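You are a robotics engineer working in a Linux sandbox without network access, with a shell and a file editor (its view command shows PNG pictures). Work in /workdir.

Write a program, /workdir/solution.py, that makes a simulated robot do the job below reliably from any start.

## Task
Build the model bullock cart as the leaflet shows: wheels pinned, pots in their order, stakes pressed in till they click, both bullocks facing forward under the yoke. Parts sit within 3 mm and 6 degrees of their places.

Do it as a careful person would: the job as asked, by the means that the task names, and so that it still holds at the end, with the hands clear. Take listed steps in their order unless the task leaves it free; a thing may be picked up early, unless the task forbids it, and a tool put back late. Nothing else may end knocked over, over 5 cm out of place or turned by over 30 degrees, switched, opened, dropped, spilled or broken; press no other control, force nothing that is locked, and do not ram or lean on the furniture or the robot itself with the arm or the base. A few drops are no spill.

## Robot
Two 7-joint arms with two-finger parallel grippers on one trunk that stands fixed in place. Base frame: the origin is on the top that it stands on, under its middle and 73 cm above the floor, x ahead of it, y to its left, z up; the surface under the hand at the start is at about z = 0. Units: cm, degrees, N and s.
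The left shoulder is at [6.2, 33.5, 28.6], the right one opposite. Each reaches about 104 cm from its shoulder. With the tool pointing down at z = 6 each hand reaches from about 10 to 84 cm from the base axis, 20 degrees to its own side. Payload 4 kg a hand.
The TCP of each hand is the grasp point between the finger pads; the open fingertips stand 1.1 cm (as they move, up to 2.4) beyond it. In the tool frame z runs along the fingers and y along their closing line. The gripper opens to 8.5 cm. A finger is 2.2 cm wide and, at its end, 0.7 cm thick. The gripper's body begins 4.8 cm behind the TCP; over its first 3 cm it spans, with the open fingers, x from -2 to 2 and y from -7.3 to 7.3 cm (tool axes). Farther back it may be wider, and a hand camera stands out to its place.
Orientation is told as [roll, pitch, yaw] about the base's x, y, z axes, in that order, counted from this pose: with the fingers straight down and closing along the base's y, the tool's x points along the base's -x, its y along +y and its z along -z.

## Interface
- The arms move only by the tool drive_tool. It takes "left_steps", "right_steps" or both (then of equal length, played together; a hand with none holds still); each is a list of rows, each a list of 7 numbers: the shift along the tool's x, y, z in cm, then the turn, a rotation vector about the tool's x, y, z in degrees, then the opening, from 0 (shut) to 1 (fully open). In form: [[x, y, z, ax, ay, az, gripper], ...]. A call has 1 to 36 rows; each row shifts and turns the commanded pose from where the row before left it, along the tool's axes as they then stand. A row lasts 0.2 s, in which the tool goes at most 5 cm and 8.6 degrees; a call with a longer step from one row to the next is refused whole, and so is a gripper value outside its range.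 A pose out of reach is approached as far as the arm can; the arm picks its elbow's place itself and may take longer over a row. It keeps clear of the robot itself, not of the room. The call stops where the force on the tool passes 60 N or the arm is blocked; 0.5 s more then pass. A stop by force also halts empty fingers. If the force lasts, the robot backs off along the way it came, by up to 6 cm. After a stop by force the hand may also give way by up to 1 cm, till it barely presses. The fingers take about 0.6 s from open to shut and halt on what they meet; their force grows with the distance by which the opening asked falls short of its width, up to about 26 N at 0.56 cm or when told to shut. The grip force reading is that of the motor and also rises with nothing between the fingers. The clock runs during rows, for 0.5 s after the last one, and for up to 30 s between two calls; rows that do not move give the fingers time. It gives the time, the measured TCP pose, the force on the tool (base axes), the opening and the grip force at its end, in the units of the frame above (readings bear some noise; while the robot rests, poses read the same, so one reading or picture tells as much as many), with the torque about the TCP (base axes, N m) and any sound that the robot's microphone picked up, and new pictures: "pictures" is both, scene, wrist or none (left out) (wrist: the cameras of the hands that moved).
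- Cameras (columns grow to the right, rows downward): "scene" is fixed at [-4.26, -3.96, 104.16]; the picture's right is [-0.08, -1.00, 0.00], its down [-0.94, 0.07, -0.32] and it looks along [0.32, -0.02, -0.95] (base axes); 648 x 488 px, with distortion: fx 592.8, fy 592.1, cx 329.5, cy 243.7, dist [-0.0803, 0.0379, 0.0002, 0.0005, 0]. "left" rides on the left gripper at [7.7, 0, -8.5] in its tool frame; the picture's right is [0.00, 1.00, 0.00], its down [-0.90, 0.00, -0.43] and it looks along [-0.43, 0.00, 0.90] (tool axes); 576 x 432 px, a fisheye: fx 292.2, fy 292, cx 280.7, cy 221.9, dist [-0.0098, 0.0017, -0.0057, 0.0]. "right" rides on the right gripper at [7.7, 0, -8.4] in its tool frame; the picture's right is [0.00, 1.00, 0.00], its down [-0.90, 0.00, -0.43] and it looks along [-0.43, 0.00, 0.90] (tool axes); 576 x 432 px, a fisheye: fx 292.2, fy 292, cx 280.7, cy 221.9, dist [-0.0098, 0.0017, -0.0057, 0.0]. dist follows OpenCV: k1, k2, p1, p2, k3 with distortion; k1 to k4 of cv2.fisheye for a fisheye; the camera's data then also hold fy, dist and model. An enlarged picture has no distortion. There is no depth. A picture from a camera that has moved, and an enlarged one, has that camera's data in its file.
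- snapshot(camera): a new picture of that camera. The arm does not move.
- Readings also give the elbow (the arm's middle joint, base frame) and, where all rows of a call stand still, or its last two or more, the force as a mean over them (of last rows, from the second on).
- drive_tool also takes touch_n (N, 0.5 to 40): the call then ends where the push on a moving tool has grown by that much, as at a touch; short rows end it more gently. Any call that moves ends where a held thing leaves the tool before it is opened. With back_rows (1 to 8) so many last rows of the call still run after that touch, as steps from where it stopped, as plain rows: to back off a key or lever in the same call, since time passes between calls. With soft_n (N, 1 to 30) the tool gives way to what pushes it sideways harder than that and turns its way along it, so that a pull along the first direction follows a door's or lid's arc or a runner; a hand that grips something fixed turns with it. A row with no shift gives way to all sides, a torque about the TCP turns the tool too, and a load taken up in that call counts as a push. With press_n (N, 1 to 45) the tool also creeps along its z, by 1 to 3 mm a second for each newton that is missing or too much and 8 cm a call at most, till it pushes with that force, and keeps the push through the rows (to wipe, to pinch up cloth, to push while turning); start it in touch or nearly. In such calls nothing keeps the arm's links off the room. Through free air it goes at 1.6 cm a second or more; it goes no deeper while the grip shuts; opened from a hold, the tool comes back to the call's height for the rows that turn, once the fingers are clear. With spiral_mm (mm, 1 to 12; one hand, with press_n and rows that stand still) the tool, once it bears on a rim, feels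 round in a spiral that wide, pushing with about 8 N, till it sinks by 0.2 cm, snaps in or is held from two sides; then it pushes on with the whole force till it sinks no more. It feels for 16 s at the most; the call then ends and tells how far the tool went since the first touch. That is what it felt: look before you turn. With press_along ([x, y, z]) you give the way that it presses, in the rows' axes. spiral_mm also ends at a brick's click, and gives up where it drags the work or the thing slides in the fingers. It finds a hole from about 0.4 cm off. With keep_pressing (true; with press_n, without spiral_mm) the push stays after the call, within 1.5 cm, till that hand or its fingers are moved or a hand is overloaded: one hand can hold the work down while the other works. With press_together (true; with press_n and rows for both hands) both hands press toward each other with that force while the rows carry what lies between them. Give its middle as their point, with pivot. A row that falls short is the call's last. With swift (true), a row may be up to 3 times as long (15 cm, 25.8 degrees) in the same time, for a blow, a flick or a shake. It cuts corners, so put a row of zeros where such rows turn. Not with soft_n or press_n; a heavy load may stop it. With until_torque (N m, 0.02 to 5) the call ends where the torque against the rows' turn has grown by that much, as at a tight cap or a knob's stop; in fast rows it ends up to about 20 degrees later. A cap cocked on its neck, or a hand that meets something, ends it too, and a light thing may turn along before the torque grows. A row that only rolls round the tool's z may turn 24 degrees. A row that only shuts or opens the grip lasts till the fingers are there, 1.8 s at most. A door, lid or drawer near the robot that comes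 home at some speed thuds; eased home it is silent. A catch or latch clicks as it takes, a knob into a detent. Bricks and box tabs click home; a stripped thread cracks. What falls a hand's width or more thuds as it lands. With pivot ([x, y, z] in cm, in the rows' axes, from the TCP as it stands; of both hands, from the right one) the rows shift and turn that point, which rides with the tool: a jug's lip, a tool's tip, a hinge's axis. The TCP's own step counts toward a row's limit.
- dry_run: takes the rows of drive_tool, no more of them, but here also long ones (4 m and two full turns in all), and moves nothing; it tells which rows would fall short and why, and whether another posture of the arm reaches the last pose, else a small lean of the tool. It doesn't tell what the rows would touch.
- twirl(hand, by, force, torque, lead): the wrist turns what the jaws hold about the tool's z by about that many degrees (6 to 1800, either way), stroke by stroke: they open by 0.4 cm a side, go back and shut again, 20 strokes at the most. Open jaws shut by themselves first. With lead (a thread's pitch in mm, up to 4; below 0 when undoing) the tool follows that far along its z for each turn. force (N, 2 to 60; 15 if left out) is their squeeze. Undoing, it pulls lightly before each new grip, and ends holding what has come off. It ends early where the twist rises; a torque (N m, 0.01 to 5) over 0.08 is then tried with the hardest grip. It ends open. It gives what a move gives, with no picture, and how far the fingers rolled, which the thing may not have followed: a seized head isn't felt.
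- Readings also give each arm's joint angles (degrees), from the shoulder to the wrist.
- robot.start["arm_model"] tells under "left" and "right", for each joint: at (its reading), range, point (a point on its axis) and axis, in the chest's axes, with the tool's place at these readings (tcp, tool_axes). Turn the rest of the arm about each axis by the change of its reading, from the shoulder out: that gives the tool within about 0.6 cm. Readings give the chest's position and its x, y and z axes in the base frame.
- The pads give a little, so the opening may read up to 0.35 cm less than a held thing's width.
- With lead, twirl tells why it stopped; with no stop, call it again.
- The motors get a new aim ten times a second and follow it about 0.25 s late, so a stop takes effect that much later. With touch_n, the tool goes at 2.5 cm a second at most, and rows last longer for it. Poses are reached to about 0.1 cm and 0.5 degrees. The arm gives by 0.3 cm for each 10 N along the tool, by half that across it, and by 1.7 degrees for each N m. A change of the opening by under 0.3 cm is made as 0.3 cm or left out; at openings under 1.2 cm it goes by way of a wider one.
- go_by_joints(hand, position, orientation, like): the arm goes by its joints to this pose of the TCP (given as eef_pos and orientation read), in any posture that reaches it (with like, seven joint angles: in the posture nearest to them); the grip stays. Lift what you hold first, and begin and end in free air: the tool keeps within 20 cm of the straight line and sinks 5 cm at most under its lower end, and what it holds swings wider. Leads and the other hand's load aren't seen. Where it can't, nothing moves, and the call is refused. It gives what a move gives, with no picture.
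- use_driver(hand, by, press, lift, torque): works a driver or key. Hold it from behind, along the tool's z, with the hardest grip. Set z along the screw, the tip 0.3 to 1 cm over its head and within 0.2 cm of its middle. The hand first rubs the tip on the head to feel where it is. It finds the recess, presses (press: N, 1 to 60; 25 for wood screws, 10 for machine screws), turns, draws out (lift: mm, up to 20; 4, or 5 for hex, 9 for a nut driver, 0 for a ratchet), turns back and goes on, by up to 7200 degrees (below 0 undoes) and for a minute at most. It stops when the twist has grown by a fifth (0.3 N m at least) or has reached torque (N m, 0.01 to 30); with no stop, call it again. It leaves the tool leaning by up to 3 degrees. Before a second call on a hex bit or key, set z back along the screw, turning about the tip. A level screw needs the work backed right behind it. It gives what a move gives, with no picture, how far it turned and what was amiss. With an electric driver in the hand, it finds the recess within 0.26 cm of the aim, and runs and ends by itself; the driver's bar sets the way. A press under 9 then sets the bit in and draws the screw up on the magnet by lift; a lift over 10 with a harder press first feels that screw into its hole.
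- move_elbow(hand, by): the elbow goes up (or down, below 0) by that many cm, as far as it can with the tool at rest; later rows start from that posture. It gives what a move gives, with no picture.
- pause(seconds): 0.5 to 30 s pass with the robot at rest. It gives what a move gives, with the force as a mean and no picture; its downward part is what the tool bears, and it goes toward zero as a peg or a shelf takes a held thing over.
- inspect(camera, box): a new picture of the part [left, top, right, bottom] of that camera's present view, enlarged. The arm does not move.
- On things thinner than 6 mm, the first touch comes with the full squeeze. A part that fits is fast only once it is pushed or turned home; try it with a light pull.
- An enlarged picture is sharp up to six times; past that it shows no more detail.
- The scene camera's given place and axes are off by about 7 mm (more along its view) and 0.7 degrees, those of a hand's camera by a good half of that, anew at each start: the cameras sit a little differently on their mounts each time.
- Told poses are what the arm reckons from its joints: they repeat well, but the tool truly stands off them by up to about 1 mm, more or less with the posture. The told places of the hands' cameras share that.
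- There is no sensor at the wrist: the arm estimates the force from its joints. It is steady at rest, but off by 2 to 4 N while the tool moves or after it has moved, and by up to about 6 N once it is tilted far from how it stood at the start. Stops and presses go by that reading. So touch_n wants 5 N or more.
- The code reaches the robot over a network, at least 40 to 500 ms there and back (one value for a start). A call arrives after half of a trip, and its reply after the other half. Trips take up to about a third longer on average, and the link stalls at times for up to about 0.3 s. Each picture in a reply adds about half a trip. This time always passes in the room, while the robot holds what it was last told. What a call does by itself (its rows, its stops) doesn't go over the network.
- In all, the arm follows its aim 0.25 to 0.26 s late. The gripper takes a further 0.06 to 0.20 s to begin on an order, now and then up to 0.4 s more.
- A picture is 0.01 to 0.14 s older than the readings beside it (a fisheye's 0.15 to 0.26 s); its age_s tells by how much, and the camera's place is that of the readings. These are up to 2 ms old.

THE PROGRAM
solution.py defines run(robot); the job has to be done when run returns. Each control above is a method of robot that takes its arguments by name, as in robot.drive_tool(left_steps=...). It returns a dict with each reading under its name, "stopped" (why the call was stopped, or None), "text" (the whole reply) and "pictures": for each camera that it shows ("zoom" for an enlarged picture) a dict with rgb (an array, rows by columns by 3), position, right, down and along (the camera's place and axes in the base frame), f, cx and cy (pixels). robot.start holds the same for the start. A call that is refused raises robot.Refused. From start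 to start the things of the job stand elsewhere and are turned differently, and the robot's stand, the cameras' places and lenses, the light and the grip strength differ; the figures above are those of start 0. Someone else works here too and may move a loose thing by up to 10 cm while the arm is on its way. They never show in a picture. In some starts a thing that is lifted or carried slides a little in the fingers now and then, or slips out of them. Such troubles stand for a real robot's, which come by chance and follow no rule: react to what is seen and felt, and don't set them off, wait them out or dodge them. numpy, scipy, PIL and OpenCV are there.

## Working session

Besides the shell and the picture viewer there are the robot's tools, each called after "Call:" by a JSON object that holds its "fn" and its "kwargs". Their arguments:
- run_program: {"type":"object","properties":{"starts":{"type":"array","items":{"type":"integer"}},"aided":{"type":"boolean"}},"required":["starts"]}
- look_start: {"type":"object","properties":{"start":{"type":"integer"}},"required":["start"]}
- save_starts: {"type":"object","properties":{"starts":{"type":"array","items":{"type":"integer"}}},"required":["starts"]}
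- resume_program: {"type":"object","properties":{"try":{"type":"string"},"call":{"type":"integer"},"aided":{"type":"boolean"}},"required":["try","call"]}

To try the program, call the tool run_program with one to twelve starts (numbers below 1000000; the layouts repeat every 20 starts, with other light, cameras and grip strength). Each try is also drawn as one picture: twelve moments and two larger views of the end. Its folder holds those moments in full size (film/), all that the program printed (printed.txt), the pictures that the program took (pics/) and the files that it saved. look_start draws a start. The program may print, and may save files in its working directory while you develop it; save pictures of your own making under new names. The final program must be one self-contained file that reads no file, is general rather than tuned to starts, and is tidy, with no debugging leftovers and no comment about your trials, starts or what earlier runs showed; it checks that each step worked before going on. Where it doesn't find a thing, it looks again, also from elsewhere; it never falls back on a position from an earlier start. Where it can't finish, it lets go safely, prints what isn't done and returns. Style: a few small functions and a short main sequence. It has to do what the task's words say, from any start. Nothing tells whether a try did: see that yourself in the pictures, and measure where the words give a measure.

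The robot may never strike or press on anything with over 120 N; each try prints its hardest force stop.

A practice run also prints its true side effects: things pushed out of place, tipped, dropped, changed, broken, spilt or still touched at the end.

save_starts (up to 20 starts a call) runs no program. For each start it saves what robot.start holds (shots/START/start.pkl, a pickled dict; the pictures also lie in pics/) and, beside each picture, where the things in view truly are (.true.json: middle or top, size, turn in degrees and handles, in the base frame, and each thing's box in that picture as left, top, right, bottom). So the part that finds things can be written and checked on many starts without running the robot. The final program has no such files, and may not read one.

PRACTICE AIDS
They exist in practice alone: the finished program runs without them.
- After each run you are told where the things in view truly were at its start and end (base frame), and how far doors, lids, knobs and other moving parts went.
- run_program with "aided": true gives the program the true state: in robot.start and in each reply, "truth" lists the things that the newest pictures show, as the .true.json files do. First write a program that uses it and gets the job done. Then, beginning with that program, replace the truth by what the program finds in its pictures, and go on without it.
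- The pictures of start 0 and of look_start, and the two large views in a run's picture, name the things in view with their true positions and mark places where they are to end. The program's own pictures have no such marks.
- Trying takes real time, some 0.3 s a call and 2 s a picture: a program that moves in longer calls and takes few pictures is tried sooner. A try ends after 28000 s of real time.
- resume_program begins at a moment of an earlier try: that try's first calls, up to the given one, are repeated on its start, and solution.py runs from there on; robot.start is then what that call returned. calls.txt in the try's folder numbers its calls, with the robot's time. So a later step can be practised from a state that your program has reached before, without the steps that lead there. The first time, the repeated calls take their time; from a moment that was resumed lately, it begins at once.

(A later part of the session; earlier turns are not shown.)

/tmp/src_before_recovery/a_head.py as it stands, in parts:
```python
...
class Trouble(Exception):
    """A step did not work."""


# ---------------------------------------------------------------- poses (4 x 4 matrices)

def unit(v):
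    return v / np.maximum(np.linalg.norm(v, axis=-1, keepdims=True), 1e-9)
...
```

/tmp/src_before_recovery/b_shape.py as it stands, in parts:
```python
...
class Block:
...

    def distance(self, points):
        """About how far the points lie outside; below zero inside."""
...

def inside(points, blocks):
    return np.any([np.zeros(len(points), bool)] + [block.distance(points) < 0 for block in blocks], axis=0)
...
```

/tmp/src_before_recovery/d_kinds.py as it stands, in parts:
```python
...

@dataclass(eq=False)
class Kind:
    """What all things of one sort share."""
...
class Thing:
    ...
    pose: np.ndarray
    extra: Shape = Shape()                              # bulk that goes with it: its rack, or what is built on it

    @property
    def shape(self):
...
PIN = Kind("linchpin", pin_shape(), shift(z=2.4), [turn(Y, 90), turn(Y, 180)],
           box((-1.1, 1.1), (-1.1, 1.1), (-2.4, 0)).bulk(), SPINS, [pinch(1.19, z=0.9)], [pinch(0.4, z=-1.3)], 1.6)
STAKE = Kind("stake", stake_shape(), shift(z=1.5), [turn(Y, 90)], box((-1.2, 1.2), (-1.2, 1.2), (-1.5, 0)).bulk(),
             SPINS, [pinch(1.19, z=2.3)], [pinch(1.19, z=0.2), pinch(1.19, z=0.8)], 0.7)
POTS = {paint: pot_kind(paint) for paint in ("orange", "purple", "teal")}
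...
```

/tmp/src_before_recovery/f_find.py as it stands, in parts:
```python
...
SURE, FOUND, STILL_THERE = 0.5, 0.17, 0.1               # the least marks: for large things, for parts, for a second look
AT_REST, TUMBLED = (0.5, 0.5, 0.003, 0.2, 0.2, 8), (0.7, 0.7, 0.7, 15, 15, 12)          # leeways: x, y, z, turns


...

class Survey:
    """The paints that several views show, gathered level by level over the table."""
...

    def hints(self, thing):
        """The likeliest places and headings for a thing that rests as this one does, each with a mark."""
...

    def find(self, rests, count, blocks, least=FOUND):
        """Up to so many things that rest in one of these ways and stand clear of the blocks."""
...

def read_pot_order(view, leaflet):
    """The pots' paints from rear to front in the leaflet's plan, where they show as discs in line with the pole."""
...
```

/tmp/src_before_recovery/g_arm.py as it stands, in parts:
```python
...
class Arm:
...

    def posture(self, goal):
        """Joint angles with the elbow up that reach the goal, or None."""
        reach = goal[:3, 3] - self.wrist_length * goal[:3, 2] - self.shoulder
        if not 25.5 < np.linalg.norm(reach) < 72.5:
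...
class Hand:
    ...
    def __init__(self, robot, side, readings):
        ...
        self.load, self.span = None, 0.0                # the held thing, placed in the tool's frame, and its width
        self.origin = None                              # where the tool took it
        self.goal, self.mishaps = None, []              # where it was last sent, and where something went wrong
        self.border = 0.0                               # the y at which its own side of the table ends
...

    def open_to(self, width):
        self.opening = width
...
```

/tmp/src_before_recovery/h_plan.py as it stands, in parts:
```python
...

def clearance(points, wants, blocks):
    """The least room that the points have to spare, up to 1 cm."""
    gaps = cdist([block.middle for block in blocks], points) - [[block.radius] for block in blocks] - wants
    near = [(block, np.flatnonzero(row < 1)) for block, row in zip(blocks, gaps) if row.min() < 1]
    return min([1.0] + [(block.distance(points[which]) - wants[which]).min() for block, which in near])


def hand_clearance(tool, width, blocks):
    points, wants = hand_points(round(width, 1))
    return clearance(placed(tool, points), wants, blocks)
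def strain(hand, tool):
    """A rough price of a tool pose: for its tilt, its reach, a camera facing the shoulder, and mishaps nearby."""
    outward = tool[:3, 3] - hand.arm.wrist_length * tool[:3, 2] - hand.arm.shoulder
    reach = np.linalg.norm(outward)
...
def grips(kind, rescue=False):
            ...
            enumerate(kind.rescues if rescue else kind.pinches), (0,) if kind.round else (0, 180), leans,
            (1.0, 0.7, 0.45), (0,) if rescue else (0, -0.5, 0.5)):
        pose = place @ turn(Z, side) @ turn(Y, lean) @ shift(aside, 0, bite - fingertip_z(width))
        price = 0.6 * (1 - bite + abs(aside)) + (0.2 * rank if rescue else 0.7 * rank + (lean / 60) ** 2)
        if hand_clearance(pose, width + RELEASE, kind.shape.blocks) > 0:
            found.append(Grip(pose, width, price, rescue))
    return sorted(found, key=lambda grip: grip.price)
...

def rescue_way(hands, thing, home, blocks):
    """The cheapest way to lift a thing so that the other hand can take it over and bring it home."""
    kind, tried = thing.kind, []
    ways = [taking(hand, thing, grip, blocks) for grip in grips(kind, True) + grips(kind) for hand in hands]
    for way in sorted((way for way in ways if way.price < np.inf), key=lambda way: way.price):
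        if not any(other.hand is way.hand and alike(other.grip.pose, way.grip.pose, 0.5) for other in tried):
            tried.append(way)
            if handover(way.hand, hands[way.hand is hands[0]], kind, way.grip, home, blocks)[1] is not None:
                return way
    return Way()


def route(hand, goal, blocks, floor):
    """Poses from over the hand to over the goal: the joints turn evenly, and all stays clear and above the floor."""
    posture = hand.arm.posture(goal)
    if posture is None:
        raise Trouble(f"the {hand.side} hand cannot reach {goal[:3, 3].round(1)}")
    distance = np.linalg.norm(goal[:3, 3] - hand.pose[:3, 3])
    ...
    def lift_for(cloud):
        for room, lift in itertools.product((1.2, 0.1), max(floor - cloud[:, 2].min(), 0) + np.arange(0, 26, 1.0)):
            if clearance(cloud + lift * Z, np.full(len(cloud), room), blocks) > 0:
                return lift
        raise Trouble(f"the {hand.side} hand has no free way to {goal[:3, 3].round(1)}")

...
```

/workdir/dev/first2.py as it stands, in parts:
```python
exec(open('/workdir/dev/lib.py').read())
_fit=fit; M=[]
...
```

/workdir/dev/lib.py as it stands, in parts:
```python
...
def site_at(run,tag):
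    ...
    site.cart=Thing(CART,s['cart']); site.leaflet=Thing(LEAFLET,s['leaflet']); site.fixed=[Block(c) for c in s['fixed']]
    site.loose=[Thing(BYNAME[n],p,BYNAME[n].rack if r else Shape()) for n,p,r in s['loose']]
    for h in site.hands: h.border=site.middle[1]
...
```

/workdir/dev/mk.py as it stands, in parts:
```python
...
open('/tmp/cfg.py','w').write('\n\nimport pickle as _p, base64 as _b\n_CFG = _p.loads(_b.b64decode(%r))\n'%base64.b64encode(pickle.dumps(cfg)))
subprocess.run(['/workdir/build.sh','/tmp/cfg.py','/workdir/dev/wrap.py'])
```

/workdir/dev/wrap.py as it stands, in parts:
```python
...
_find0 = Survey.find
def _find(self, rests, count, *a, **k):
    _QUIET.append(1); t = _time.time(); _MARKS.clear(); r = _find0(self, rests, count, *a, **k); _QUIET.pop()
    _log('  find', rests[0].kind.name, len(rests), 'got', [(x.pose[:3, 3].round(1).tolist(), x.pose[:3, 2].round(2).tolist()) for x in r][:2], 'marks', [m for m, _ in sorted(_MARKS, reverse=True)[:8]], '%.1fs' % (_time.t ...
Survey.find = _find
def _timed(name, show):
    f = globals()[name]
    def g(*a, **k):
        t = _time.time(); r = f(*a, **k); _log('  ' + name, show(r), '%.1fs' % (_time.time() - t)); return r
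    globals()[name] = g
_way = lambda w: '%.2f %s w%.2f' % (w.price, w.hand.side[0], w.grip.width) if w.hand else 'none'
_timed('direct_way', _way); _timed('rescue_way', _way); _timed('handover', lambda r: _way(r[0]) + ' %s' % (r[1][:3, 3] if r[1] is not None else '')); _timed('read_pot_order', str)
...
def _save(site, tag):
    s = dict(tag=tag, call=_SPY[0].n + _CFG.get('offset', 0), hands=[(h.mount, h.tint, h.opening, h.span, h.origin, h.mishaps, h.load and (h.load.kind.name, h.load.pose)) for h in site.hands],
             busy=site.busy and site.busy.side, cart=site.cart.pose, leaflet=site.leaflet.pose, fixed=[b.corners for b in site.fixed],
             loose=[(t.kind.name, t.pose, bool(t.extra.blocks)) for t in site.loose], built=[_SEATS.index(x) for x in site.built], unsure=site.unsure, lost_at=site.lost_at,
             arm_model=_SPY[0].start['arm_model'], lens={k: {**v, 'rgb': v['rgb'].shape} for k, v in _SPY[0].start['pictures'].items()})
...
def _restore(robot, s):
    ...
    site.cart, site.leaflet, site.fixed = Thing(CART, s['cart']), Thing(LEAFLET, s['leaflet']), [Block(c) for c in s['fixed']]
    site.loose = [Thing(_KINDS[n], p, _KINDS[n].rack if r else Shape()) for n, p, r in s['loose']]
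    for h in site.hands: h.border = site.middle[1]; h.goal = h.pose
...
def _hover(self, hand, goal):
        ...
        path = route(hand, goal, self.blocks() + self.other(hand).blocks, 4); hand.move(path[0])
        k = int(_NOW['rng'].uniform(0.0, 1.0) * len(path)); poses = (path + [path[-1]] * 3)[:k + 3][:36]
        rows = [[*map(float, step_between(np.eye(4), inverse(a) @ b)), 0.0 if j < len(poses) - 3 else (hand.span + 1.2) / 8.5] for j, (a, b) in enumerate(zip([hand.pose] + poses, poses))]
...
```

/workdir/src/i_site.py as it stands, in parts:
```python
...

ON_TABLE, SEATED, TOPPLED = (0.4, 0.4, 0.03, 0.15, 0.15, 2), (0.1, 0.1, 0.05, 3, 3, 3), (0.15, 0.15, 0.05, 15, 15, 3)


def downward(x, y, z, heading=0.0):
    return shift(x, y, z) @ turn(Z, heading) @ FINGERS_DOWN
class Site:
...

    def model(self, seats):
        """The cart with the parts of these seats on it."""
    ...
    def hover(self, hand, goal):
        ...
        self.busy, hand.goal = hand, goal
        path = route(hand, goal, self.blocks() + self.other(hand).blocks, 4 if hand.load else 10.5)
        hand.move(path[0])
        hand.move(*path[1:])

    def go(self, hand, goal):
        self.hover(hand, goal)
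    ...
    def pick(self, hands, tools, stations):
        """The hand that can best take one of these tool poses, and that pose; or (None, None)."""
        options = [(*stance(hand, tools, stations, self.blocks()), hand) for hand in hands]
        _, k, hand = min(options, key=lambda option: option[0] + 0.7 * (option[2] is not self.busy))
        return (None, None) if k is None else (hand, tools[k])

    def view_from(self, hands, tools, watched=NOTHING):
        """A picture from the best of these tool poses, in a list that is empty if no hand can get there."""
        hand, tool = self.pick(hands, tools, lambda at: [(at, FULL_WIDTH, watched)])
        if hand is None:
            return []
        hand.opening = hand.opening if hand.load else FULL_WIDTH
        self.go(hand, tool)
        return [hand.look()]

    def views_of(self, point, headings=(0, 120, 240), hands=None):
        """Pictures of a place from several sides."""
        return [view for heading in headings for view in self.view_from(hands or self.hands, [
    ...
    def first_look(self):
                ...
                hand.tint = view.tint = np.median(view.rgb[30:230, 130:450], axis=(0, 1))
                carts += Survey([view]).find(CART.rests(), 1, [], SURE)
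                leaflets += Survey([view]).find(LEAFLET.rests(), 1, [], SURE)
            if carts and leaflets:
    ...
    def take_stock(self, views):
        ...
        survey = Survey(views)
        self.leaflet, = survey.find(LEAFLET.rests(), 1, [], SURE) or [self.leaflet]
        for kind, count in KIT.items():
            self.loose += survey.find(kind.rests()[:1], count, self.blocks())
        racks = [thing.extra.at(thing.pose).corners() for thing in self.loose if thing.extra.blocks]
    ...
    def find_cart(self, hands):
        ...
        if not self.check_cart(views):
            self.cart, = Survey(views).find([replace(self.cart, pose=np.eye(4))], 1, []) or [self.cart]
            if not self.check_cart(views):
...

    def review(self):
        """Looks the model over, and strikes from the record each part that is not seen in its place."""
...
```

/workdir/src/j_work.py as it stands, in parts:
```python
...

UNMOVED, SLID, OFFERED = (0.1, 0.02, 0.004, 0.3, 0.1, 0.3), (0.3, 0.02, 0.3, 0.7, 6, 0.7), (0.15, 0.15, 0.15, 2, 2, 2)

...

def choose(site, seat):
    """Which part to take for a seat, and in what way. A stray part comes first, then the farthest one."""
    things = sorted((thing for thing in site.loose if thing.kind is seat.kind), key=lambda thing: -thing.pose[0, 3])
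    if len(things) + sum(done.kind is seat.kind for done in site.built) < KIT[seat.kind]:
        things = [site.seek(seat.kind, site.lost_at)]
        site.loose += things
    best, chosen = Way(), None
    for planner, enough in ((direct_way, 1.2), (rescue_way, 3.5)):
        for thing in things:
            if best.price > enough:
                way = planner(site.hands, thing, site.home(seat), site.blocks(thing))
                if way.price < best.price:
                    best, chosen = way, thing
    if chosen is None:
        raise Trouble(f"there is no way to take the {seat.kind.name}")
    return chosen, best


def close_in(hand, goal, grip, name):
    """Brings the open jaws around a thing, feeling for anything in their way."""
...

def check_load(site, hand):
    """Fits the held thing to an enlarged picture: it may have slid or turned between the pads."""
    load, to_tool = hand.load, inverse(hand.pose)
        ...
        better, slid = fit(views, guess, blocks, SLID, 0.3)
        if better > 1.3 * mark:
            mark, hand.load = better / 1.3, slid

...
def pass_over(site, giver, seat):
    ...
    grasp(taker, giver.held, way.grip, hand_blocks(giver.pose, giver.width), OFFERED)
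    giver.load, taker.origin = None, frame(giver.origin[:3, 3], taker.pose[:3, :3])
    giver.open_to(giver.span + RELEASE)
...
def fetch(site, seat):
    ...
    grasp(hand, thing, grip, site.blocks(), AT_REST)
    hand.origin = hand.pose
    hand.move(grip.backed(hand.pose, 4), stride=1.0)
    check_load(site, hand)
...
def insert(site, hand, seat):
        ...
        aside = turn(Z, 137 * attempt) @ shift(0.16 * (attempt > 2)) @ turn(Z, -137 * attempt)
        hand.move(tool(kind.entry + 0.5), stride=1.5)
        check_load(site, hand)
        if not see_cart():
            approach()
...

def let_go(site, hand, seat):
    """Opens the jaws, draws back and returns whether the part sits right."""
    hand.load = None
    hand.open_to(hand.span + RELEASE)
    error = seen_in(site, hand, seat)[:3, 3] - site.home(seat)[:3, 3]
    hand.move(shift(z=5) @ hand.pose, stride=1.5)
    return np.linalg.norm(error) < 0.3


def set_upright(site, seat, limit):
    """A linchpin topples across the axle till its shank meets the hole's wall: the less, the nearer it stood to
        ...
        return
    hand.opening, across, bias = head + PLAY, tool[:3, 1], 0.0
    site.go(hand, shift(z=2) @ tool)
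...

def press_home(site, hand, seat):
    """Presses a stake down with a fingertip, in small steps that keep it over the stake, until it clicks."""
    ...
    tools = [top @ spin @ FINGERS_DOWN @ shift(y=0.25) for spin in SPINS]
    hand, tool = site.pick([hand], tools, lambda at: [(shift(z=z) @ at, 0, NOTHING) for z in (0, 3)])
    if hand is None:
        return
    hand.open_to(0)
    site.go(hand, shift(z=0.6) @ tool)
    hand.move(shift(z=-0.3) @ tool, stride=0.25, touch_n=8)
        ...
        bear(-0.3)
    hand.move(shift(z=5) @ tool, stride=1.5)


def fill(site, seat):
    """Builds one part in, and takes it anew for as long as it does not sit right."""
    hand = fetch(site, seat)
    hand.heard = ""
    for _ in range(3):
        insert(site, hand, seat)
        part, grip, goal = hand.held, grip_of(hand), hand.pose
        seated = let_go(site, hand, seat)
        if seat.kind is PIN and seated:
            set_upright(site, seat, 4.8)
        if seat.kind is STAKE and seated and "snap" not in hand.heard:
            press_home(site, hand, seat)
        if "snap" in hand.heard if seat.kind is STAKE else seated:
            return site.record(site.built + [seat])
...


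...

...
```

```bash
cd /workdir; python3 - <<'E'
import sys; sys.path.insert(0,'dev')
from ed import *
# ---- finding
between('src/f_find.py','class Survey:','    def hints(','''def apart_by(thing, other):
    """How far the outline of one thing strays from that of another."""
    points = thing.kind.shape.points
    return cdist(placed(thing.pose, points[::5]), placed(other.pose, points)).min(1).max()


class Survey:
    """The paints that several views show, gathered level by level over the table; known things are left out."""

    def __init__(self, views, known=()):
        self.views, self.masks = views, [np.ones(view.rgb.shape[:2], np.uint8) for view in views]
        for (view, mask), thing in itertools.product(zip(views, self.masks), known):
            outline = cv2.convexHull(np.int32(view.project(placed(thing.pose, thing.kind.shape.points))))
            cv2.polylines(cv2.fillConvexPoly(mask, outline, 0), [outline], True, 0, 5)
        self.pixels, self.layer = lru_cache(1)(self.pixels), lru_cache(150)(self.layer)

    def pixels(self, level):
        points = np.dstack([FLOOR_PLAN, np.full(FLOOR_PLAN.shape[:2], level * CELL)])
        return [np.float32(view.project(points)) for view in self.views]

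    def layer(self, paint, level):
        painted, seen = (sum(sample(view.paints[k] * mask, pixels, cv2.BORDER_CONSTANT)
                             for view, mask, pixels in zip(self.views, self.masks, self.pixels(level))) for k in (paint, 0))
        return np.pad(cv2.GaussianBlur(painted / (seen + 0.5), (0, 0), 0.6), BORDER)

''')
between('src/f_find.py','    def find(self','def read_pot_order','''    def likeliest(self, rests, count, blocks):
        hints = sorted((hint for rest in rests for hint in self.hints(rest)), key=lambda hint: -hint[0])
        return list(itertools.islice((thing for _, thing in hints if not overlaps(thing, blocks)), count))

    def find(self, rest, count, blocks, least=FOUND):
        """Up to so many things that rest as this one does and stand clear of the blocks."""
        fits = [fit(self.views, hint, blocks) for hint in self.likeliest([rest], 6 * count + 2, blocks)]
        things = []
        for mark, thing in sorted(fits, key=lambda pair: -pair[0]):
            if mark > least and len(things) < count and not overlaps(thing, blocks):
                things.append(thing)
                blocks = blocks + thing.blocks
        return things

    def find_stray(self, kind, blocks):
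        """The best fit of a thing that lies or leans on the blocks in any way, or None; and how many views agree."""
        def plausible(mark, thing):
            points = placed(thing.pose, kind.shape.points)
            return mark > FOUND and not overlaps(thing, blocks) and clearance(points, np.zeros(len(points)), blocks) < 0.3

        hints = self.likeliest(kind.rests(), 30, blocks)
        lying, leaning = ([pair for pair in (fit(self.views, hint, blocks, *freedom) for hint in hints) if plausible(*pair)]
                          for freedom in ((AT_REST, 0.4), (TUMBLED, 0.6)))
        fits = lying + [(mark / 1.3, thing) for mark, thing in leaning if all(apart_by(thing, flat) > 0.4 for _, flat in lying)]
        if not fits:
            return hints[0] if hints else None, 0
        thing = max(fits, key=lambda pair: pair[0])[1]
        return thing, sum(fit([view], thing, blocks, SEATED, 0.15)[0] > FOUND for view in self.views)


''')
sub('src/f_find.py','AT_REST, TUMBLED = (0.5, 0.5, 0.003, 0.2, 0.2, 8), (0.7, 0.7, 0.7, 15, 15, 12)          # leeways: x, y, z, turns\n',
'''# Leeways: how far a fit may shift a thing along x, y, z and turn it about them.
AT_REST, TUMBLED = (0.5, 0.5, 0.003, 0.2, 0.2, 8), (0.7, 0.7, 0.7, 15, 15, 12)
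ON_TABLE, SEATED, TOPPLED = (0.4, 0.4, 0.03, 0.15, 0.15, 2), (0.1, 0.1, 0.05, 3, 3, 3), (0.15, 0.15, 0.05, 15, 15, 3)
UNMOVED, SLID, OFFERED = (0.1, 0.02, 0.004, 0.3, 0.1, 0.3), (0.3, 0.02, 0.3, 0.7, 6, 0.7), (0.15, 0.15, 0.15, 2, 2, 2)
''')
between('src/i_site.py','ON_TABLE, SEATED','def downward','')
between('src/j_work.py','UNMOVED, SLID','@dataclass(eq=False)\nclass Seat','')
# clearance moves to the shapes
s=open('src/h_plan.py').read(); i=s.index('def clearance('); j=s.index('def hand_clearance(')
open('src/h_plan.py','w').write(s[:i]+s[j:])
sub('src/b_shape.py','def inside(points, blocks):','''def clearance(points, wants, blocks):
    """The least room that the points have to spare beyond what they want, up to 1 cm."""
    wants = np.broadcast_to(wants, len(points))
    gaps = cdist([block.middle for block in blocks], points) - [[block.radius] for block in blocks] - wants
    near = [(block, np.flatnonzero(row < 1)) for block, row in zip(blocks, gaps) if row.min() < 1]
    return min([1.0] + [(block.distance(points[which]) - wants[which]).min() for block, which in near])


def inside(points, blocks):''')
sub('src/h_plan.py','np.full(len(cloud), room)','room')
sub('src/f_find.py','''            points = placed(thing.pose, kind.shape.points)
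            return mark > FOUND and not overlaps(thing, blocks) and clearance(points, np.zeros(len(points)), blocks) < 0.3
''','''            touches = clearance(placed(thing.pose, kind.shape.points), 0.3, blocks) < 0
            return mark > FOUND and touches and not overlaps(thing, blocks)
''')
# ---- site
sub('src/i_site.py','find(CART.rests(), 1, [], SURE)','find(CART.rests()[0], 1, [], SURE)')
sub('src/i_site.py','Survey([view]).find(LEAFLET.rests(), 1','Survey([view]).find(LEAFLET.rests()[0], 1')
sub('src/i_site.py','survey.find(LEAFLET.rests(), 1','survey.find(LEAFLET.rests()[0], 1')
sub('src/i_site.py','kind.rests()[:1]','kind.rests()[0]')
sub('src/i_site.py','find([replace(self.cart, pose=np.eye(4))], 1, [])','find(replace(self.cart, pose=np.eye(4)), 1, [])')
between('src/i_site.py','    def review(self):',None,'''    def review(self, seat=None):
        """Looks the model over: strikes from the record each part that is not seen in its place, and notes a part
        that stands in the seat which was to be filled next, however deep."""
        views = self.find_cart(self.hands)

        def sight(seat, gap=0.0):
            blocks = self.blocks(self.cart) + self.model([other for other in self.built if other is not seat]).blocks
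            return fit(views, Thing(seat.kind, self.home(seat) @ shift(z=gap), stray=True), blocks, SEATED, 0.3)

        self.record([seat for seat in self.built if sight(seat)[0] > STILL_THERE])
        if seat:
            self.loose = [thing for thing in self.loose if self.gap(seat, thing) == np.inf]
            mark, part = max((sight(seat, gap) for gap in np.arange(0, seat.kind.entry + 0.1, 0.25)), key=lambda pair: pair[0])
            self.loose += [part] * bool(mark > FOUND)

    def seek(self, kind, near):
        """Searches for a stray part: around the place where it was last, then all over the table."""
        known = [self.leaflet, *self.loose] + [Thing(seat.kind, self.home(seat)) for seat in self.built]
        spots = [np.array([x, self.middle[1] + y]) for x in (19, 39) for y in range(-40, 41, 20)]
        for spot in [near[:2]] + sorted(spots, key=lambda spot: np.linalg.norm(spot - near[:2])):
            views = []
            for heading in (0, 60, 0):
                views = views[-3:] + self.views_of((*spot, 2), heading + np.array([0, 120, 240]))
                thing, agreeing = Survey(views, known).find_stray(kind, self.blocks()) if views else (None, 0)
                if thing is None:
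                    break
                spot, before = thing.coat[:, :2].mean(0), spot
                if agreeing > 1 and np.linalg.norm(spot - before) < 5:
                    return replace(thing, stray=True)
        raise Trouble(f"a {kind.name} is nowhere to be seen")

    def open_spots(self):
        """Points on the table or in a tray that have much room around them."""
        x, y, _ = self.middle
        spots = np.array(list(itertools.product(np.arange(12, x + 12, 2), y + np.arange(-38, 39, 2), [1.0])))
        walls = [block for block in self.blocks() if block.corners[:, 2].max() > 1]
        room = np.min([block.distance(spots) for block in walls], axis=0)
        spots[:, 2] = TRAY_Z * inside(spots * [1, 1, 0.3], self.fixed)
        return spots[room > min(0.8 * room.max(), 5.5)]
''')
sub('src/i_site.py','    def model(self, seats):','''    def gap(self, seat, thing):
        """How far a thing stands out of this seat; infinite if it is not in it."""
        x, y, z = (inverse(self.home(seat)) @ thing.pose)[:3, 3]
        return z if thing.kind is seat.kind and np.hypot(x, y) < 0.6 and -0.5 < z < seat.kind.entry + 0.5 else np.inf

    def model(self, seats):''')
sub('src/i_site.py','''        path = route(hand, goal, self.blocks() + self.other(hand).blocks, 4 if hand.load else 10.5)
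        hand.move(path[0])
        hand.move(*path[1:])
''','''        path = route(hand, goal, self.blocks() + self.other(hand).blocks, 4 if hand.load else 10.5)
        hand.move(path[0])
        hand.raise_elbow()
        hand.move(*path[1:])
''')
sub('src/i_site.py','''        self.go(hand, tool)
        return [hand.look()]''','''        try:
            self.go(hand, tool)
        except NoWay:
            return []
        return [hand.look()]''')
sub('src/a_head.py','''    """A step did not work."""
''','''    """A step did not work."""


class NoWay(Trouble):
    """A hand cannot get to where it should."""
''')
sub('src/h_plan.py','raise Trouble(f"the {hand.side} hand cannot reach','raise NoWay(f"the {hand.side} hand cannot reach')
sub('src/h_plan.py','raise Trouble(f"the {hand.side} hand has no free way','raise NoWay(f"the {hand.side} hand has no free way')
sub('src/g_arm.py','    def open_to(self, width):','''    def raise_elbow(self):
        """Brings the elbow back up between shoulder and wrist if it has drifted aside."""
        aside = unit(np.cross(self.arm.reach(self.pose), Z))
        if abs(aside @ (self.readings[self.side + "_elbow"] - self.arm.shoulder)) > 8:
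            self.order("move_elbow", hand=self.side, by=30)

    def open_to(self, width):''')
sub('src/g_arm.py','    def posture(self, goal):','''    def reach(self, tool):
        """The way from the shoulder to the wrist at this pose of the tool."""
        return tool[:3, 3] - self.wrist_length * tool[:3, 2] - self.shoulder

    def posture(self, goal):''')
sub('src/g_arm.py','reach = goal[:3, 3] - self.wrist_length * goal[:3, 2] - self.shoulder','reach = self.reach(goal)')
sub('src/h_plan.py','outward = tool[:3, 3] - hand.arm.wrist_length * tool[:3, 2] - hand.arm.shoulder','outward = hand.arm.reach(tool)')
sub('src/g_arm.py','        self.origin = None                              # where the tool took it\n','')
sub('src/d_kinds.py','or what is built on it\n','or what is built on it\n    stray: bool = False                                 # whether it has left the place where it was stored\n')
sub('src/d_kinds.py','[pinch(1.19, z=0.9)], [pinch(0.4, z=-1.3)], 1.6)','[pinch(1.19, z=0.9)],\n           [pinch(0.4, z=-1.3), pinch(2.8, z=-0.2, roll=90)], 1.6)')
sub('src/d_kinds.py','[pinch(1.19, z=0.2), pinch(1.19, z=0.8)], 0.7)','[pinch(1.19, z=0.2), pinch(1.19, z=0.8), pinch(5.3, z=1.95, roll=90)], 0.7)')
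sub('src/h_plan.py','(1.0, 0.7, 0.45), (0,) if rescue else (0, -0.5, 0.5)):','(1.0, 0.7, 0.45), (0, -0.65, 0.65)):')
between('src/h_plan.py','def rescue_way(','def route(','''def rescue_way(hands, thing, home, blocks):
    """The cheapest way to lift a thing so that the other hand can take it over and bring it home. Failing that,
    and at a high price, a way to lift it at all."""
    kind, tried = thing.kind, []
    ways = [taking(hand, thing, grip, blocks) for grip in grips(kind, True) + grips(kind) for hand in hands]
    for way in sorted((way for way in ways if way.price < np.inf), key=lambda way: way.price):
        if not any(other.hand is way.hand and alike(other.grip.pose, way.grip.pose, 0.7) for other in tried):
            tried.append(way)
            if handover(way.hand, hands[way.hand is hands[0]], kind, way.grip, home, blocks)[1] is not None:
                return way
    return cheapest(replace(way, price=way.price + 6) for way in tried)


''')
# ---- work
between('src/j_work.py','def choose(','def close_in(','''def choose(site, seat):
    """Which part to take for a seat, and in what way. A stray part comes first, then the farthest one."""
    things = sorted((thing for thing in site.loose if thing.kind is seat.kind), key=lambda thing: -thing.pose[0, 3])
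    if len(things) + sum(done.kind is seat.kind for done in site.built) < KIT[seat.kind]:
        site.loose.append(site.seek(seat.kind, site.lost_at))
        things.append(site.loose[-1])
    best, chosen = Way(), None
    for stray in (True, False):
        for (planner, enough), thing in itertools.product(((direct_way, 1.2), (rescue_way, 3.5)), things):
            if thing.stray == stray and best.price > enough:
                way = planner(site.hands, thing, site.home(seat), site.blocks(thing))
                if way.price < best.price:
                    best, chosen = way, thing
        if chosen:
            return chosen, best
    raise Trouble(f"there is no way to take the {seat.kind.name}")


''')
sub('src/j_work.py','''def check_load(site, hand):
    """Fits the held thing to an enlarged picture: it may have slid or turned between the pads."""''','''def check_load(site, hand, margin=1.3):
    """Fits the held thing to an enlarged picture. It counts as slid or turned if it then fits better by the margin."""''')
sub('src/j_work.py','''        if better > 1.3 * mark:
            mark, hand.load = better / 1.3, slid''','''        if better > margin * mark:
            mark, hand.load = better / margin, slid''')
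sub('src/j_work.py','''        hand.move(tool(kind.entry + 0.5), stride=1.5)
        check_load(site, hand)
''','''        hand.move(tool(kind.entry + 0.5), stride=1.5)
        check_load(site, hand, 1.1 if attempt or kind is WHEEL else 1.3)
''')
sub('src/j_work.py','giver.load, taker.origin = None, frame(giver.origin[:3, 3], taker.pose[:3, :3])','giver.load = None')
sub('src/j_work.py','''    hand.origin = hand.pose
''','''    if site.gap(seat, thing) < np.inf:
        hand.move(shift(*site.home(seat)[:3, 2] * (seat.kind.entry + 0.5 - site.gap(seat, thing))) @ hand.pose, stride=0.5)
''')
between('src/j_work.py','def let_go(','def set_upright(','''def let_go(site, hand, seat):
    """Opens the jaws, sees that the part sits right and draws back."""
    hand.load = None
    hand.open_to(hand.span + RELEASE)
    if np.linalg.norm(seen_in(site, hand, seat)[:3, 3] - site.home(seat)[:3, 3]) > 0.3:
        raise Trouble(f"the {seat.kind.name} does not sit right")
    hand.move(shift(z=5) @ hand.pose, stride=1.5)


''')
sub('src/j_work.py','def press_home(site, hand, seat):','def press_home(site, seat):')
sub('src/j_work.py','''    hand, tool = site.pick([hand], tools, lambda at: [(shift(z=z) @ at, 0, NOTHING) for z in (0, 3)])
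    if hand is None:
        return
    hand.open_to(0)
''','''    hand, tool = site.pick(site.hands, tools, lambda at: [(shift(z=z) @ at, 0, NOTHING) for z in (0, 3)])
    hand.open_to(0)
''')
sub('src/j_work.py','''    hand.move(shift(z=5) @ tool, stride=1.5)
''','''    hand.move(shift(z=5) @ tool, stride=1.5)
    if "snap" not in hand.heard:
        raise Trouble("the stake did not click")
''')
sub('src/j_work.py','''    if hand is None:
        return
    hand.opening, across, bias''','''    hand.opening, across, bias''')
sub('src/i_site.py','''that pose; or (None, None)."""''','''that pose."""''')
sub('src/i_site.py','''        return (None, None) if k is None else (hand, tools[k])''','''        if k is None:
            raise NoWay(f"no hand has room at {tools[0][:3, 3].round(1)}")
        return hand, tools[k]''')
between('src/i_site.py','        hand, tool = self.pick(hands, tools, lambda at: [(at, FULL_WIDTH, watched)])','        except NoWay','''        try:
            hand, tool = self.pick(hands, tools, lambda at: [(at, FULL_WIDTH, watched)])
            hand.opening = hand.opening if hand.load else FULL_WIDTH
            self.go(hand, tool)
''')
between('src/j_work.py','def fill(','def look_over(','''def fill(site, seat):
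    """Builds one part in, unless an earlier attempt has left it there, and sees that it holds."""
    there = [thing for thing in site.loose if site.gap(seat, thing) < 0.25]
    if there:
        site.loose.remove(there[0])
    else:
        hand = fetch(site, seat)
        insert(site, hand, seat)
        let_go(site, hand, seat)
    if seat.kind is PIN:
        set_upright(site, seat, 4.8)
    if seat.kind is STAKE and not any("snap" in hand.heard for hand in site.hands):
        press_home(site, seat)
    site.record(site.built + [seat])


def put_down(site, hand):
    """Lays the held thing down in the open, in the way that leaves the hand most upright."""
    kind, to_tool = hand.load.kind, inverse(hand.load.pose)
    lie = min((pose @ twin for pose in (kind.stored, *kind.fallen) for twin in kind.twins),
              key=lambda pose: (pose @ to_tool)[2, 2])
    points = placed(lie, kind.shape.points)
    lie = shift(*-points[:, :2].mean(0), -points[:, 2].min()) @ lie
    tools = [shift(*spot) @ spin @ lie @ to_tool for spot in site.open_spots() for spin in SPINS[::6]]
    _, tool = site.pick([hand], tools, lambda at: [(shift(z=z) @ at, hand.span + PLAY, NOTHING) for z in (0.2, 3)])
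    site.go(hand, shift(z=3) @ tool)
    hand.move(tool, stride=0.5, touch_n=7)
    hand.load, site.lost_at = None, tool[:3, 3]
    hand.open_to(hand.span + PLAY)


def free_hands(site):
    """Puts down what the hands hold, and draws them back from the work."""
    for hand in sorted(site.hands, key=lambda hand: hand.load is not None):
        if hand.load:
            put_down(site, hand)
        if hand is site.busy:
            hand.move(hand.pose @ shift(z=-5), stride=1.5)
            site.park(hand)


''')
sub('src/j_work.py','                site.review()\n                site.unsure','                site.review(seat)\n                site.unsure')
sub('src/j_work.py','                    hand.mishaps.clear()\n','                    hand.mishaps, hand.heard = [], ""\n')
# dev wrapper
s=open('dev/wrap.py').read()
s=s.replace("def _find(self, rests, count, *a, **k):\n    _QUIET.append(1); t = _time.time(); _MARKS.clear(); r = _find0(self, rests, count, *a, **k); _QUIET.pop()\n    _log('  find', rests[0].kind.name, len(rests),","def _find(self, rest, count, *a, **k):\n    _QUIET.append(1); t = _time.time(); _MARKS.clear(); r = _find0(self, rest, count, *a, **k); _QUIET.pop()\n    _log('  stock', rest.kind.name,")
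s=s.replace("Survey.find = _find\n","""Survey.find = _find
_stray0 = Survey.find_stray
def _stray(self, kind, blocks):
    _QUIET.append(1); t = _time.time(); _MARKS.clear(); x, n = _stray0(self, kind, blocks); _QUIET.pop()
    _log('  find', kind.name, 'got', [(x.pose[:3, 3].round(1).tolist(), x.pose[:3, 2].round(2).tolist(), n)] if x else [], 'marks', [m for m, _ in sorted(_MARKS[:60], reverse=True)[:8]], '%.1fs' % (_time.time() - t)); return x, n
Survey.find_stray = _stray
""")
s=s.replace("h.span, h.origin, h.mishaps","h.span, None, h.mishaps",1).replace("h.span, h.origin, h.mishaps","h.span, _, h.mishaps")
s=s.replace("bool(t.extra.blocks)) for t in site.loose]","bool(t.extra.blocks), t.stray) for t in site.loose]").replace("Shape()) for n, p, r in s['loose']]","Shape(), *st) for n, p, r, *st in s['loose']]")
s=s.replace("poses = (path + [path[-1]] * 3)[:k + 3][:36]","fine = [nudged(a, step_between(a, b) * f) for a, b in zip([hand.pose] + path, path) for n in [int(max(np.linalg.norm(step_between(a, b)[:3]) / 3, np.linalg.norm(step_between(a, b)[3:]) / 7.5)) + 1] for f in np.arange(1, n + 1) / n]; poses = (fine + [path[-1]] * 3)[:k + 3][:36]")
open('dev/wrap.py','w').write(s)
s=open('dev/lib.py').read().replace("else Shape()) for n,p,r in s['loose']]","else Shape(),*st) for n,p,r,*st in s['loose']]"); open('dev/lib.py','w').write(s)
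E
cat > dev/plan3.py <<'E'
exec(open('/workdir/dev/lib.py').read())
run=sys.argv[1]
for spec in sys.argv[2:]:
    call,i=map(int,spec.split(':')); site,seats=site_at(run,call); seat=seats[i]
    for t in site.loose:
        if t.kind is seat.kind and (t.stray or not t.extra.blocks):
            out=[]
            for f in (direct_way,rescue_way):
                t0=time.time(); w=f(site.hands,t,site.home(seat),site.blocks(t))
                out.append('%s %.2f %s %.0fs'%(f.__name__[:3],w.price,w.hand and (w.hand.side[0],w.grip.width,(t.pose@w.grip.pose)[:3,2].round(2).tolist()),time.time()-t0))
            print(call,t.kind.name,t.pose[:3,3],t.pose[:3,2],*out,flush=True)
    print('  open',len(site.open_spots()),site.open_spots()[::max(1,len(site.open_spots())//4)].round(1).tolist())
E
python3 dev/plan3.py 022_start16 419:3 2072:11
```

```text
419 linchpin [49.09 -5.12  0.59] [-0.29  0.96 -0.  ] dir inf None 6s res 7.72 ('l', 2.8, [-0.25, -0.07, -0.97]) 26s
  open 156 [[12.0, -52.6, 0.0], [14.0, -24.6, 0.0], [16.0, -16.6, 0.0], [20.0, -18.6, 0.0]]
2072 stake [35.6  19.97  1.19] [ 0.99 -0.17 -0.  ] dir inf None 3s res inf None 26s
2072 stake [25.08 -2.07  0.59] [ 0.3   0.95 -0.  ] dir inf None 4s res 1.39 ('r', 5.3, [0.25, -0.08, -0.97]) 39s
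  open 145 [[12.0, -52.6, 0.0], [14.0, -42.6, 0.0], [16.0, -28.6, 0.0], [18.0, -8.6, 0.0], [26.0, -24.6, 0.0]]
```

```bash
cd /workdir; cat > /tmp/t.py <<'E'
exec(open('/workdir/dev/lib.py').read())
site,seats=site_at('022_start16',2072); seat=seats[11]
T=[t for t in site.loose if t.kind is STAKE and not t.extra.blocks]
t=T[1]; B=site.blocks(t); home=site.home(seat)
desc=lambda g:(g.width,g.pose[:3,3].round(2).tolist(),g.pose[:3,2].round(2).tolist())
print(len(grips(STAKE)),len(grips(STAKE,True)))
for h in site.hands:
    ok=[(g,setting(h,STAKE,home,g,B).price) for g in grips(STAKE)]
    print(h.side,[(desc(g)[1:],round(p,1)) for g,p in ok if p<9][:8])
ways=[taking(h,t,g,B) for g in grips(STAKE,True) for h in site.hands]
for w in sorted((w for w in ways if w.price<np.inf),key=lambda w:w.price)[:8]:
    print(round(w.price,2),w.hand.side,desc(w.grip),[sum(apart(w.grip,g.turned(tw)) for tw in STAKE.twins[::3]) for g in grips(STAKE)[:12]])
t=T[0]; B=site.blocks(t)
best=[]
for g in grips(STAKE,True):
    if g.width>5:
        for tw in STAKE.twins:
            tool=t.pose@tw@g.pose
            if tool[2,2]<-0.5: best.append((hand_clearance(tool,g.width+RELEASE,B),tool[:3,2].round(2).tolist(),tool[:3,3].round(2).tolist()))
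print(sorted(best,reverse=True)[:3])
for b in B:
    if np.abs(b.middle-t.pose[:3,3]).max()<6: print(b.corners.min(0),b.corners.max(0))
E
python3 /tmp/t.py
```

```text
81 648
left [(([-0.0, 0.0, 3.86], [0.0, 0.0, -1.0]), np.float64(0.0)), (([-0.4, 0.0, 3.81], [0.26, 0.0, -0.97]), np.float64(0.2)), (([0.4, 0.0, 3.81], [-0.26, 0.0, -0.97]), np.float64(0.6)), (([-0.0, 0.0, 4.16], [0.0, 0.0, -1.0]), np.float64(0.0)), (([-0.48, 0.0, 4.1], [0.26, 0.0, -0.97]), np.float64(0.2)), (([0.48, 0.0, 4.1], [-0.26, 0.0, -0.97]), np.float64(0.4)), (([-0.78, 0.0, 3.65], [0.5, 0.0, -0.87]), np.float64(1.5)), (([0.78, 0.0, 3.65], [-0.5, 0.0, -0.87]), np.float64(1.2))]
right [(([-0.0, 0.0, 3.86], [0.0, 0.0, -1.0]), np.float64(0.0)), (([-0.4, 0.0, 3.81], [0.26, 0.0, -0.97]), np.float64(0.2)), (([0.4, 0.0, 3.81], [-0.26, 0.0, -0.97]), np.float64(0.7)), (([-0.0, 0.0, 4.16], [0.0, 0.0, -1.0]), np.float64(0.0)), (([-0.48, 0.0, 4.1], [0.26, 0.0, -0.97]), np.float64(0.2)), (([0.48, 0.0, 4.1], [-0.26, 0.0, -0.97]), np.float64(0.6)), (([-0.78, 0.0, 3.65], [0.5, 0.0, -0.87]), np.float64(1.3)), (([0.78, 0.0, 3.65], [-0.5, 0.0, -0.87]), np.float64(1.4))]
1.31 right (5.3, [-1.71, 0.0, 1.95], [1.0, -0.0, -0.0]) [0, 0, 0, 0, 0, 0, 0, 0, 0, 0, 0, 0]
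1.31 right (5.3, [-1.71, 0.0, 1.95], [1.0, -0.0, 0.0]) [0, 0, 0, 0, 0, 0, 0, 0, 0, 0, 0, 0]
1.31 right (5.3, [-1.71, 0.0, 1.95], [1.0, -0.0, 0.0]) [0, 0, 0, 0, 0, 0, 0, 0, 0, 0, 0, 0]
1.31 right (5.3, [-1.71, 0.0, 1.95], [1.0, -0.0, 0.0]) [0, 0, 0, 0, 0, 0, 0, 0, 0, 0, 0, 0]
1.31 right (5.3, [-1.71, 0.0, 1.95], [1.0, -0.0, -0.0]) [0, 0, 0, 0, 0, 0, 0, 0, 0, 0, 0, 0]
1.31 right (5.3, [-1.71, 0.0, 1.95], [1.0, -0.0, -0.0]) [0, 0, 0, 0, 0, 0, 0, 0, 0, 0, 0, 0]
1.31 right (5.3, [-1.71, 0.0, 1.95], [1.0, -0.0, -0.0]) [0, 0, 0, 0, 0, 0, 0, 0, 0, 0, 0, 0]
1.31 right (5.3, [-1.71, 0.0, 1.95], [1.0, -0.0, 0.0]) [0, 0, 0, 0, 0, 0, 0, 0, 0, 0, 0, 0]
[(np.float64(-0.018496071529571667), [0.12, 0.7, -0.71], [37.39, 18.89, 2.86]), (np.float64(-0.018496071529571667), [0.12, 0.7, -0.71], [37.39, 18.89, 2.86]), (np.float64(-0.01849607152957211), [0.12, 0.7, -0.71], [37.39, 18.89, 2.86])]
[33.48 20.67 -0.01] [44.65 23.14  1.5 ]
[24.68 20.74 -0.  ] [35.88 23.16  1.5 ]
[29.08 20.71 -0.01] [40.26 23.15  1.5 ]
[33.57 14.08 -0.  ] [40.16 16.29  2.4 ]
[33.57 14.08 -0.  ] [40.16 16.29  2.4 ]
[22.43 25.7  -0.  ] [51.23 26.23  1.66]
[22.77  5.72 -0.06] [50.83 25.81  0.66]
```

```bash
cd /workdir; python3 - <<'E'
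import sys; sys.path.insert(0,'dev')
from ed import *
sub('src/b_shape.py','''    def distance(self, points):''','''    def slimmed(self, by):
        """The block with its sides drawn in."""
        return Block(self.corners, self.planes + np.outer(1 - np.abs(self.planes[:, 2]), [0, 0, 0, by]))

    def distance(self, points):''')
between('src/h_plan.py','def rescue_way(','    for way in sorted((way for','''def rescue_way(hands, thing, home, blocks):
    """The cheapest way to lift a thing so that the other hand can take it over and bring it home. Failing that,
    and at a high price, a way to lift it at all. In a tight spot the fingers may brush past what stands there."""
    kind, tried = thing.kind, []
    for near in (blocks, [block.slimmed(0.25) for block in blocks]):
        ways = [taking(hand, thing, grip, near) for grip in grips(kind, True) + grips(kind) for hand in hands]
        if cheapest(ways).price < 5:
            break
''')
sub('src/h_plan.py','(0.2 * rank if rescue','(0.5 * rank if rescue')
sub('src/h_plan.py','''        if hand_clearance(pose, width + RELEASE, kind.shape.blocks) > 0:
''','''        repeats = kind.round and lean and abs(pose[2, 1]) > 0.99
        if not repeats and hand_clearance(pose, width + RELEASE, kind.shape.blocks) > 0:
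''')
sub('src/d_kinds.py','[pinch(1.19, z=0.2), pinch(1.19, z=0.8), pinch(5.3','[pinch(1.19, z=0.2), pinch(1.19, z=1.0), pinch(5.3')
E
python3 dev/plan3.py 022_start16 419:3 2072:11; python3 dev/mk.py drops="range(18)" skip=True seed=1
```

```text
419 linchpin [49.09 -5.12  0.59] [-0.29  0.96 -0.  ] dir inf None 7s res 8.02 ('l', 2.8, [-0.25, -0.07, -0.97]) 17s
  open 156 [[12.0, -52.6, 0.0], [14.0, -24.6, 0.0], [16.0, -16.6, 0.0], [20.0, -18.6, 0.0]]
2072 stake [35.6  19.97  1.19] [ 0.99 -0.17 -0.  ] dir inf None 3s res 4.19 ('l', 5.3, [0.12, 0.7, -0.71]) 46s
2072 stake [25.08 -2.07  0.59] [ 0.3   0.95 -0.  ] dir inf None 4s res 1.99 ('r', 5.3, [0.25, -0.08, -0.97]) 36s
  open 145 [[12.0, -52.6, 0.0], [14.0, -42.6, 0.0], [16.0, -28.6, 0.0], [18.0, -8.6, 0.0], [26.0, -24.6, 0.0]]
1812 solution.py
```

Call:
{"fn": "run_program", "kwargs": {"starts": [18,11], "aided": true}}

```text
start 18: the program ran to its end; ended at 8700 s after 4245 calls; force stops 0; side effects: none; picture: runs/023_start18/film.png
truly, at the start (base frame, cm): cart body middle [24.9, -15.9, 4.8], turned -87.0 degrees; cart wheel middle [19.7, 9.2, 5.1], turned 1.0 degrees; brass linchpin middle [24.4, 14.7, 2.2], turned 1.0 degrees; side rail middle [21.8, -52.2, 1.1], turned 0.0 degrees; toy bullock middle [20.4, -43.4, 5.1], turned 0.0 degrees; cart wheel middle [33.7, 9.3, 5.1], turned 1.0 degrees; brass linchpin middle [28.8, 14.8, 2.2], turned 1.0 degrees; side rail middle [21.8, -48.0, 1.1], turned 0.0 degrees; toy bullock middle [20.4, -38.2, 5.1], turned 0.0 degrees; orange pot middle [37.3, -39.0, 3.1], turned 0.0 degrees; purple pot middle [37.3, -51.4, 3.1], turned 0.0 degrees; teal pot middle [37.3, -45.2, 3.1], turned 0.0 degrees; red yoke middle [32.4, -42.7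, 1.1], turned 0.0 degrees; yellow stake middle [15.5, 21.4, 3.5], turned 1.0 degrees; yellow stake middle [19.9, 21.4, 3.5], turned 1.0 degrees; yellow stake middle [24.3, 21.4, 3.5], turned 1.0 degrees
truly, at the end (base frame, cm): cart body middle [25.0, -15.9, 4.8], turned -87.0 degrees; cart wheel middle [30.3, -7.1, 6.3], turned 93.0 degrees; brass linchpin middle [32.3, -7.0, 6.8], turned 65.0 degrees; side rail middle [21.4, -7.5, 12.3], turned -87.0 degrees; toy bullock middle [39.5, -31.0, 4.4], turned -47.0 degrees; cart wheel middle [18.9, -7.7, 6.3], turned -87.0 degrees; brass linchpin middle [16.9, -7.8, 6.8], turned 173.0 degrees; side rail middle [27.7, -7.2, 12.3], turned 93.0 degrees; toy bullock middle [20.4, -38.2, 5.1], turned 0.0 degrees; orange pot middle [24.3, -2.8, 10.2], turned 115.0 degrees; purple pot middle [24.7, -7.4, 10.2], turned -97.0 degrees; teal pot middle [24.8, -11.9, 10.2], turned -110.0 degrees; red yoke middle [25.5, -25.7, 8.7], turned -87.0 degrees; yellow stake middle [27.8, -7.2, 10.4], turned -124.0 degrees; yellow stake middle [27.5, -1.2, 10.4], turned -55.0 degrees; yellow stake middle [21.7, -13.5, 10.4], turned -132.0 degrees

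start 11: the program ran to its end; ended at 5767 s after 2941 calls; force stops 0; side effects: none; picture: runs/023_start11/film.png
truly, at the start (base frame, cm): cart body middle [38.2, 4.6, 4.8], turned -84.0 degrees; cart wheel middle [28.6, 30.9, 5.1], turned 2.0 degrees; brass linchpin middle [33.1, 36.6, 2.2], turned 2.0 degrees; side rail middle [30.9, -33.4, 1.1], turned -1.0 degrees; toy bullock middle [29.5, -24.6, 5.1], turned -1.0 degrees; cart wheel middle [42.6, 31.4, 5.1], turned 2.0 degrees; brass linchpin middle [37.5, 36.8, 2.2], turned 2.0 degrees; side rail middle [30.9, -29.2, 1.1], turned -1.0 degrees; toy bullock middle [29.6, -19.4, 5.1], turned -1.0 degrees; orange pot middle [46.5, -20.4, 3.1], turned -1.0 degrees; purple pot middle [46.4, -32.8, 3.1], turned -1.0 degrees; teal pot middle [46.5, -26.6, 3.1], turned -1.0 degrees; red yoke middle [41.6, -24.0, 1.1], turned -1.0 degrees; yellow stake middle [24.1, 42.9, 3.5], turned 2.0 degrees; yellow stake middle [28.5, 43.1, 3.5], turned 2.0 degrees; yellow stake middle [32.9, 43.3, 3.5], turned 2.0 degrees
truly, at the end (base frame, cm): cart body middle [41.4, -0.6, 4.8], turned -81.0 degrees; cart wheel middle [45.7, 8.7, 6.3], turned 99.0 degrees; brass linchpin middle [32.5, 6.6, 6.8], turned -78.0 degrees; side rail middle [31.0, -35.2, 1.1], turned -4.0 degrees; toy bullock middle [46.4, -7.4, 6.1], turned -81.0 degrees; cart wheel middle [34.4, 6.9, 6.3], turned -81.0 degrees; brass linchpin middle [23.6, -16.1, 0.6], turned -43.0 degrees; side rail middle [31.3, -31.0, 1.1], turned -4.0 degrees; toy bullock middle [38.9, -8.6, 6.1], turned -81.0 degrees; orange pot middle [39.3, 12.3, 10.2], turned -172.0 degrees; purple pot middle [40.0, 7.8, 10.2], turned -166.0 degrees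; teal pot middle [40.7, 3.3, 10.2], turned -86.0 degrees; red yoke middle [42.9, -10.2, 8.7], turned -81.0 degrees; yellow stake middle [51.8, 8.9, 0.6], turned 152.0 degrees; yellow stake middle [43.2, 8.3, 10.4], turned 50.0 degrees; yellow stake middle [42.2, 14.2, 10.4], turned -28.0 degrees
```

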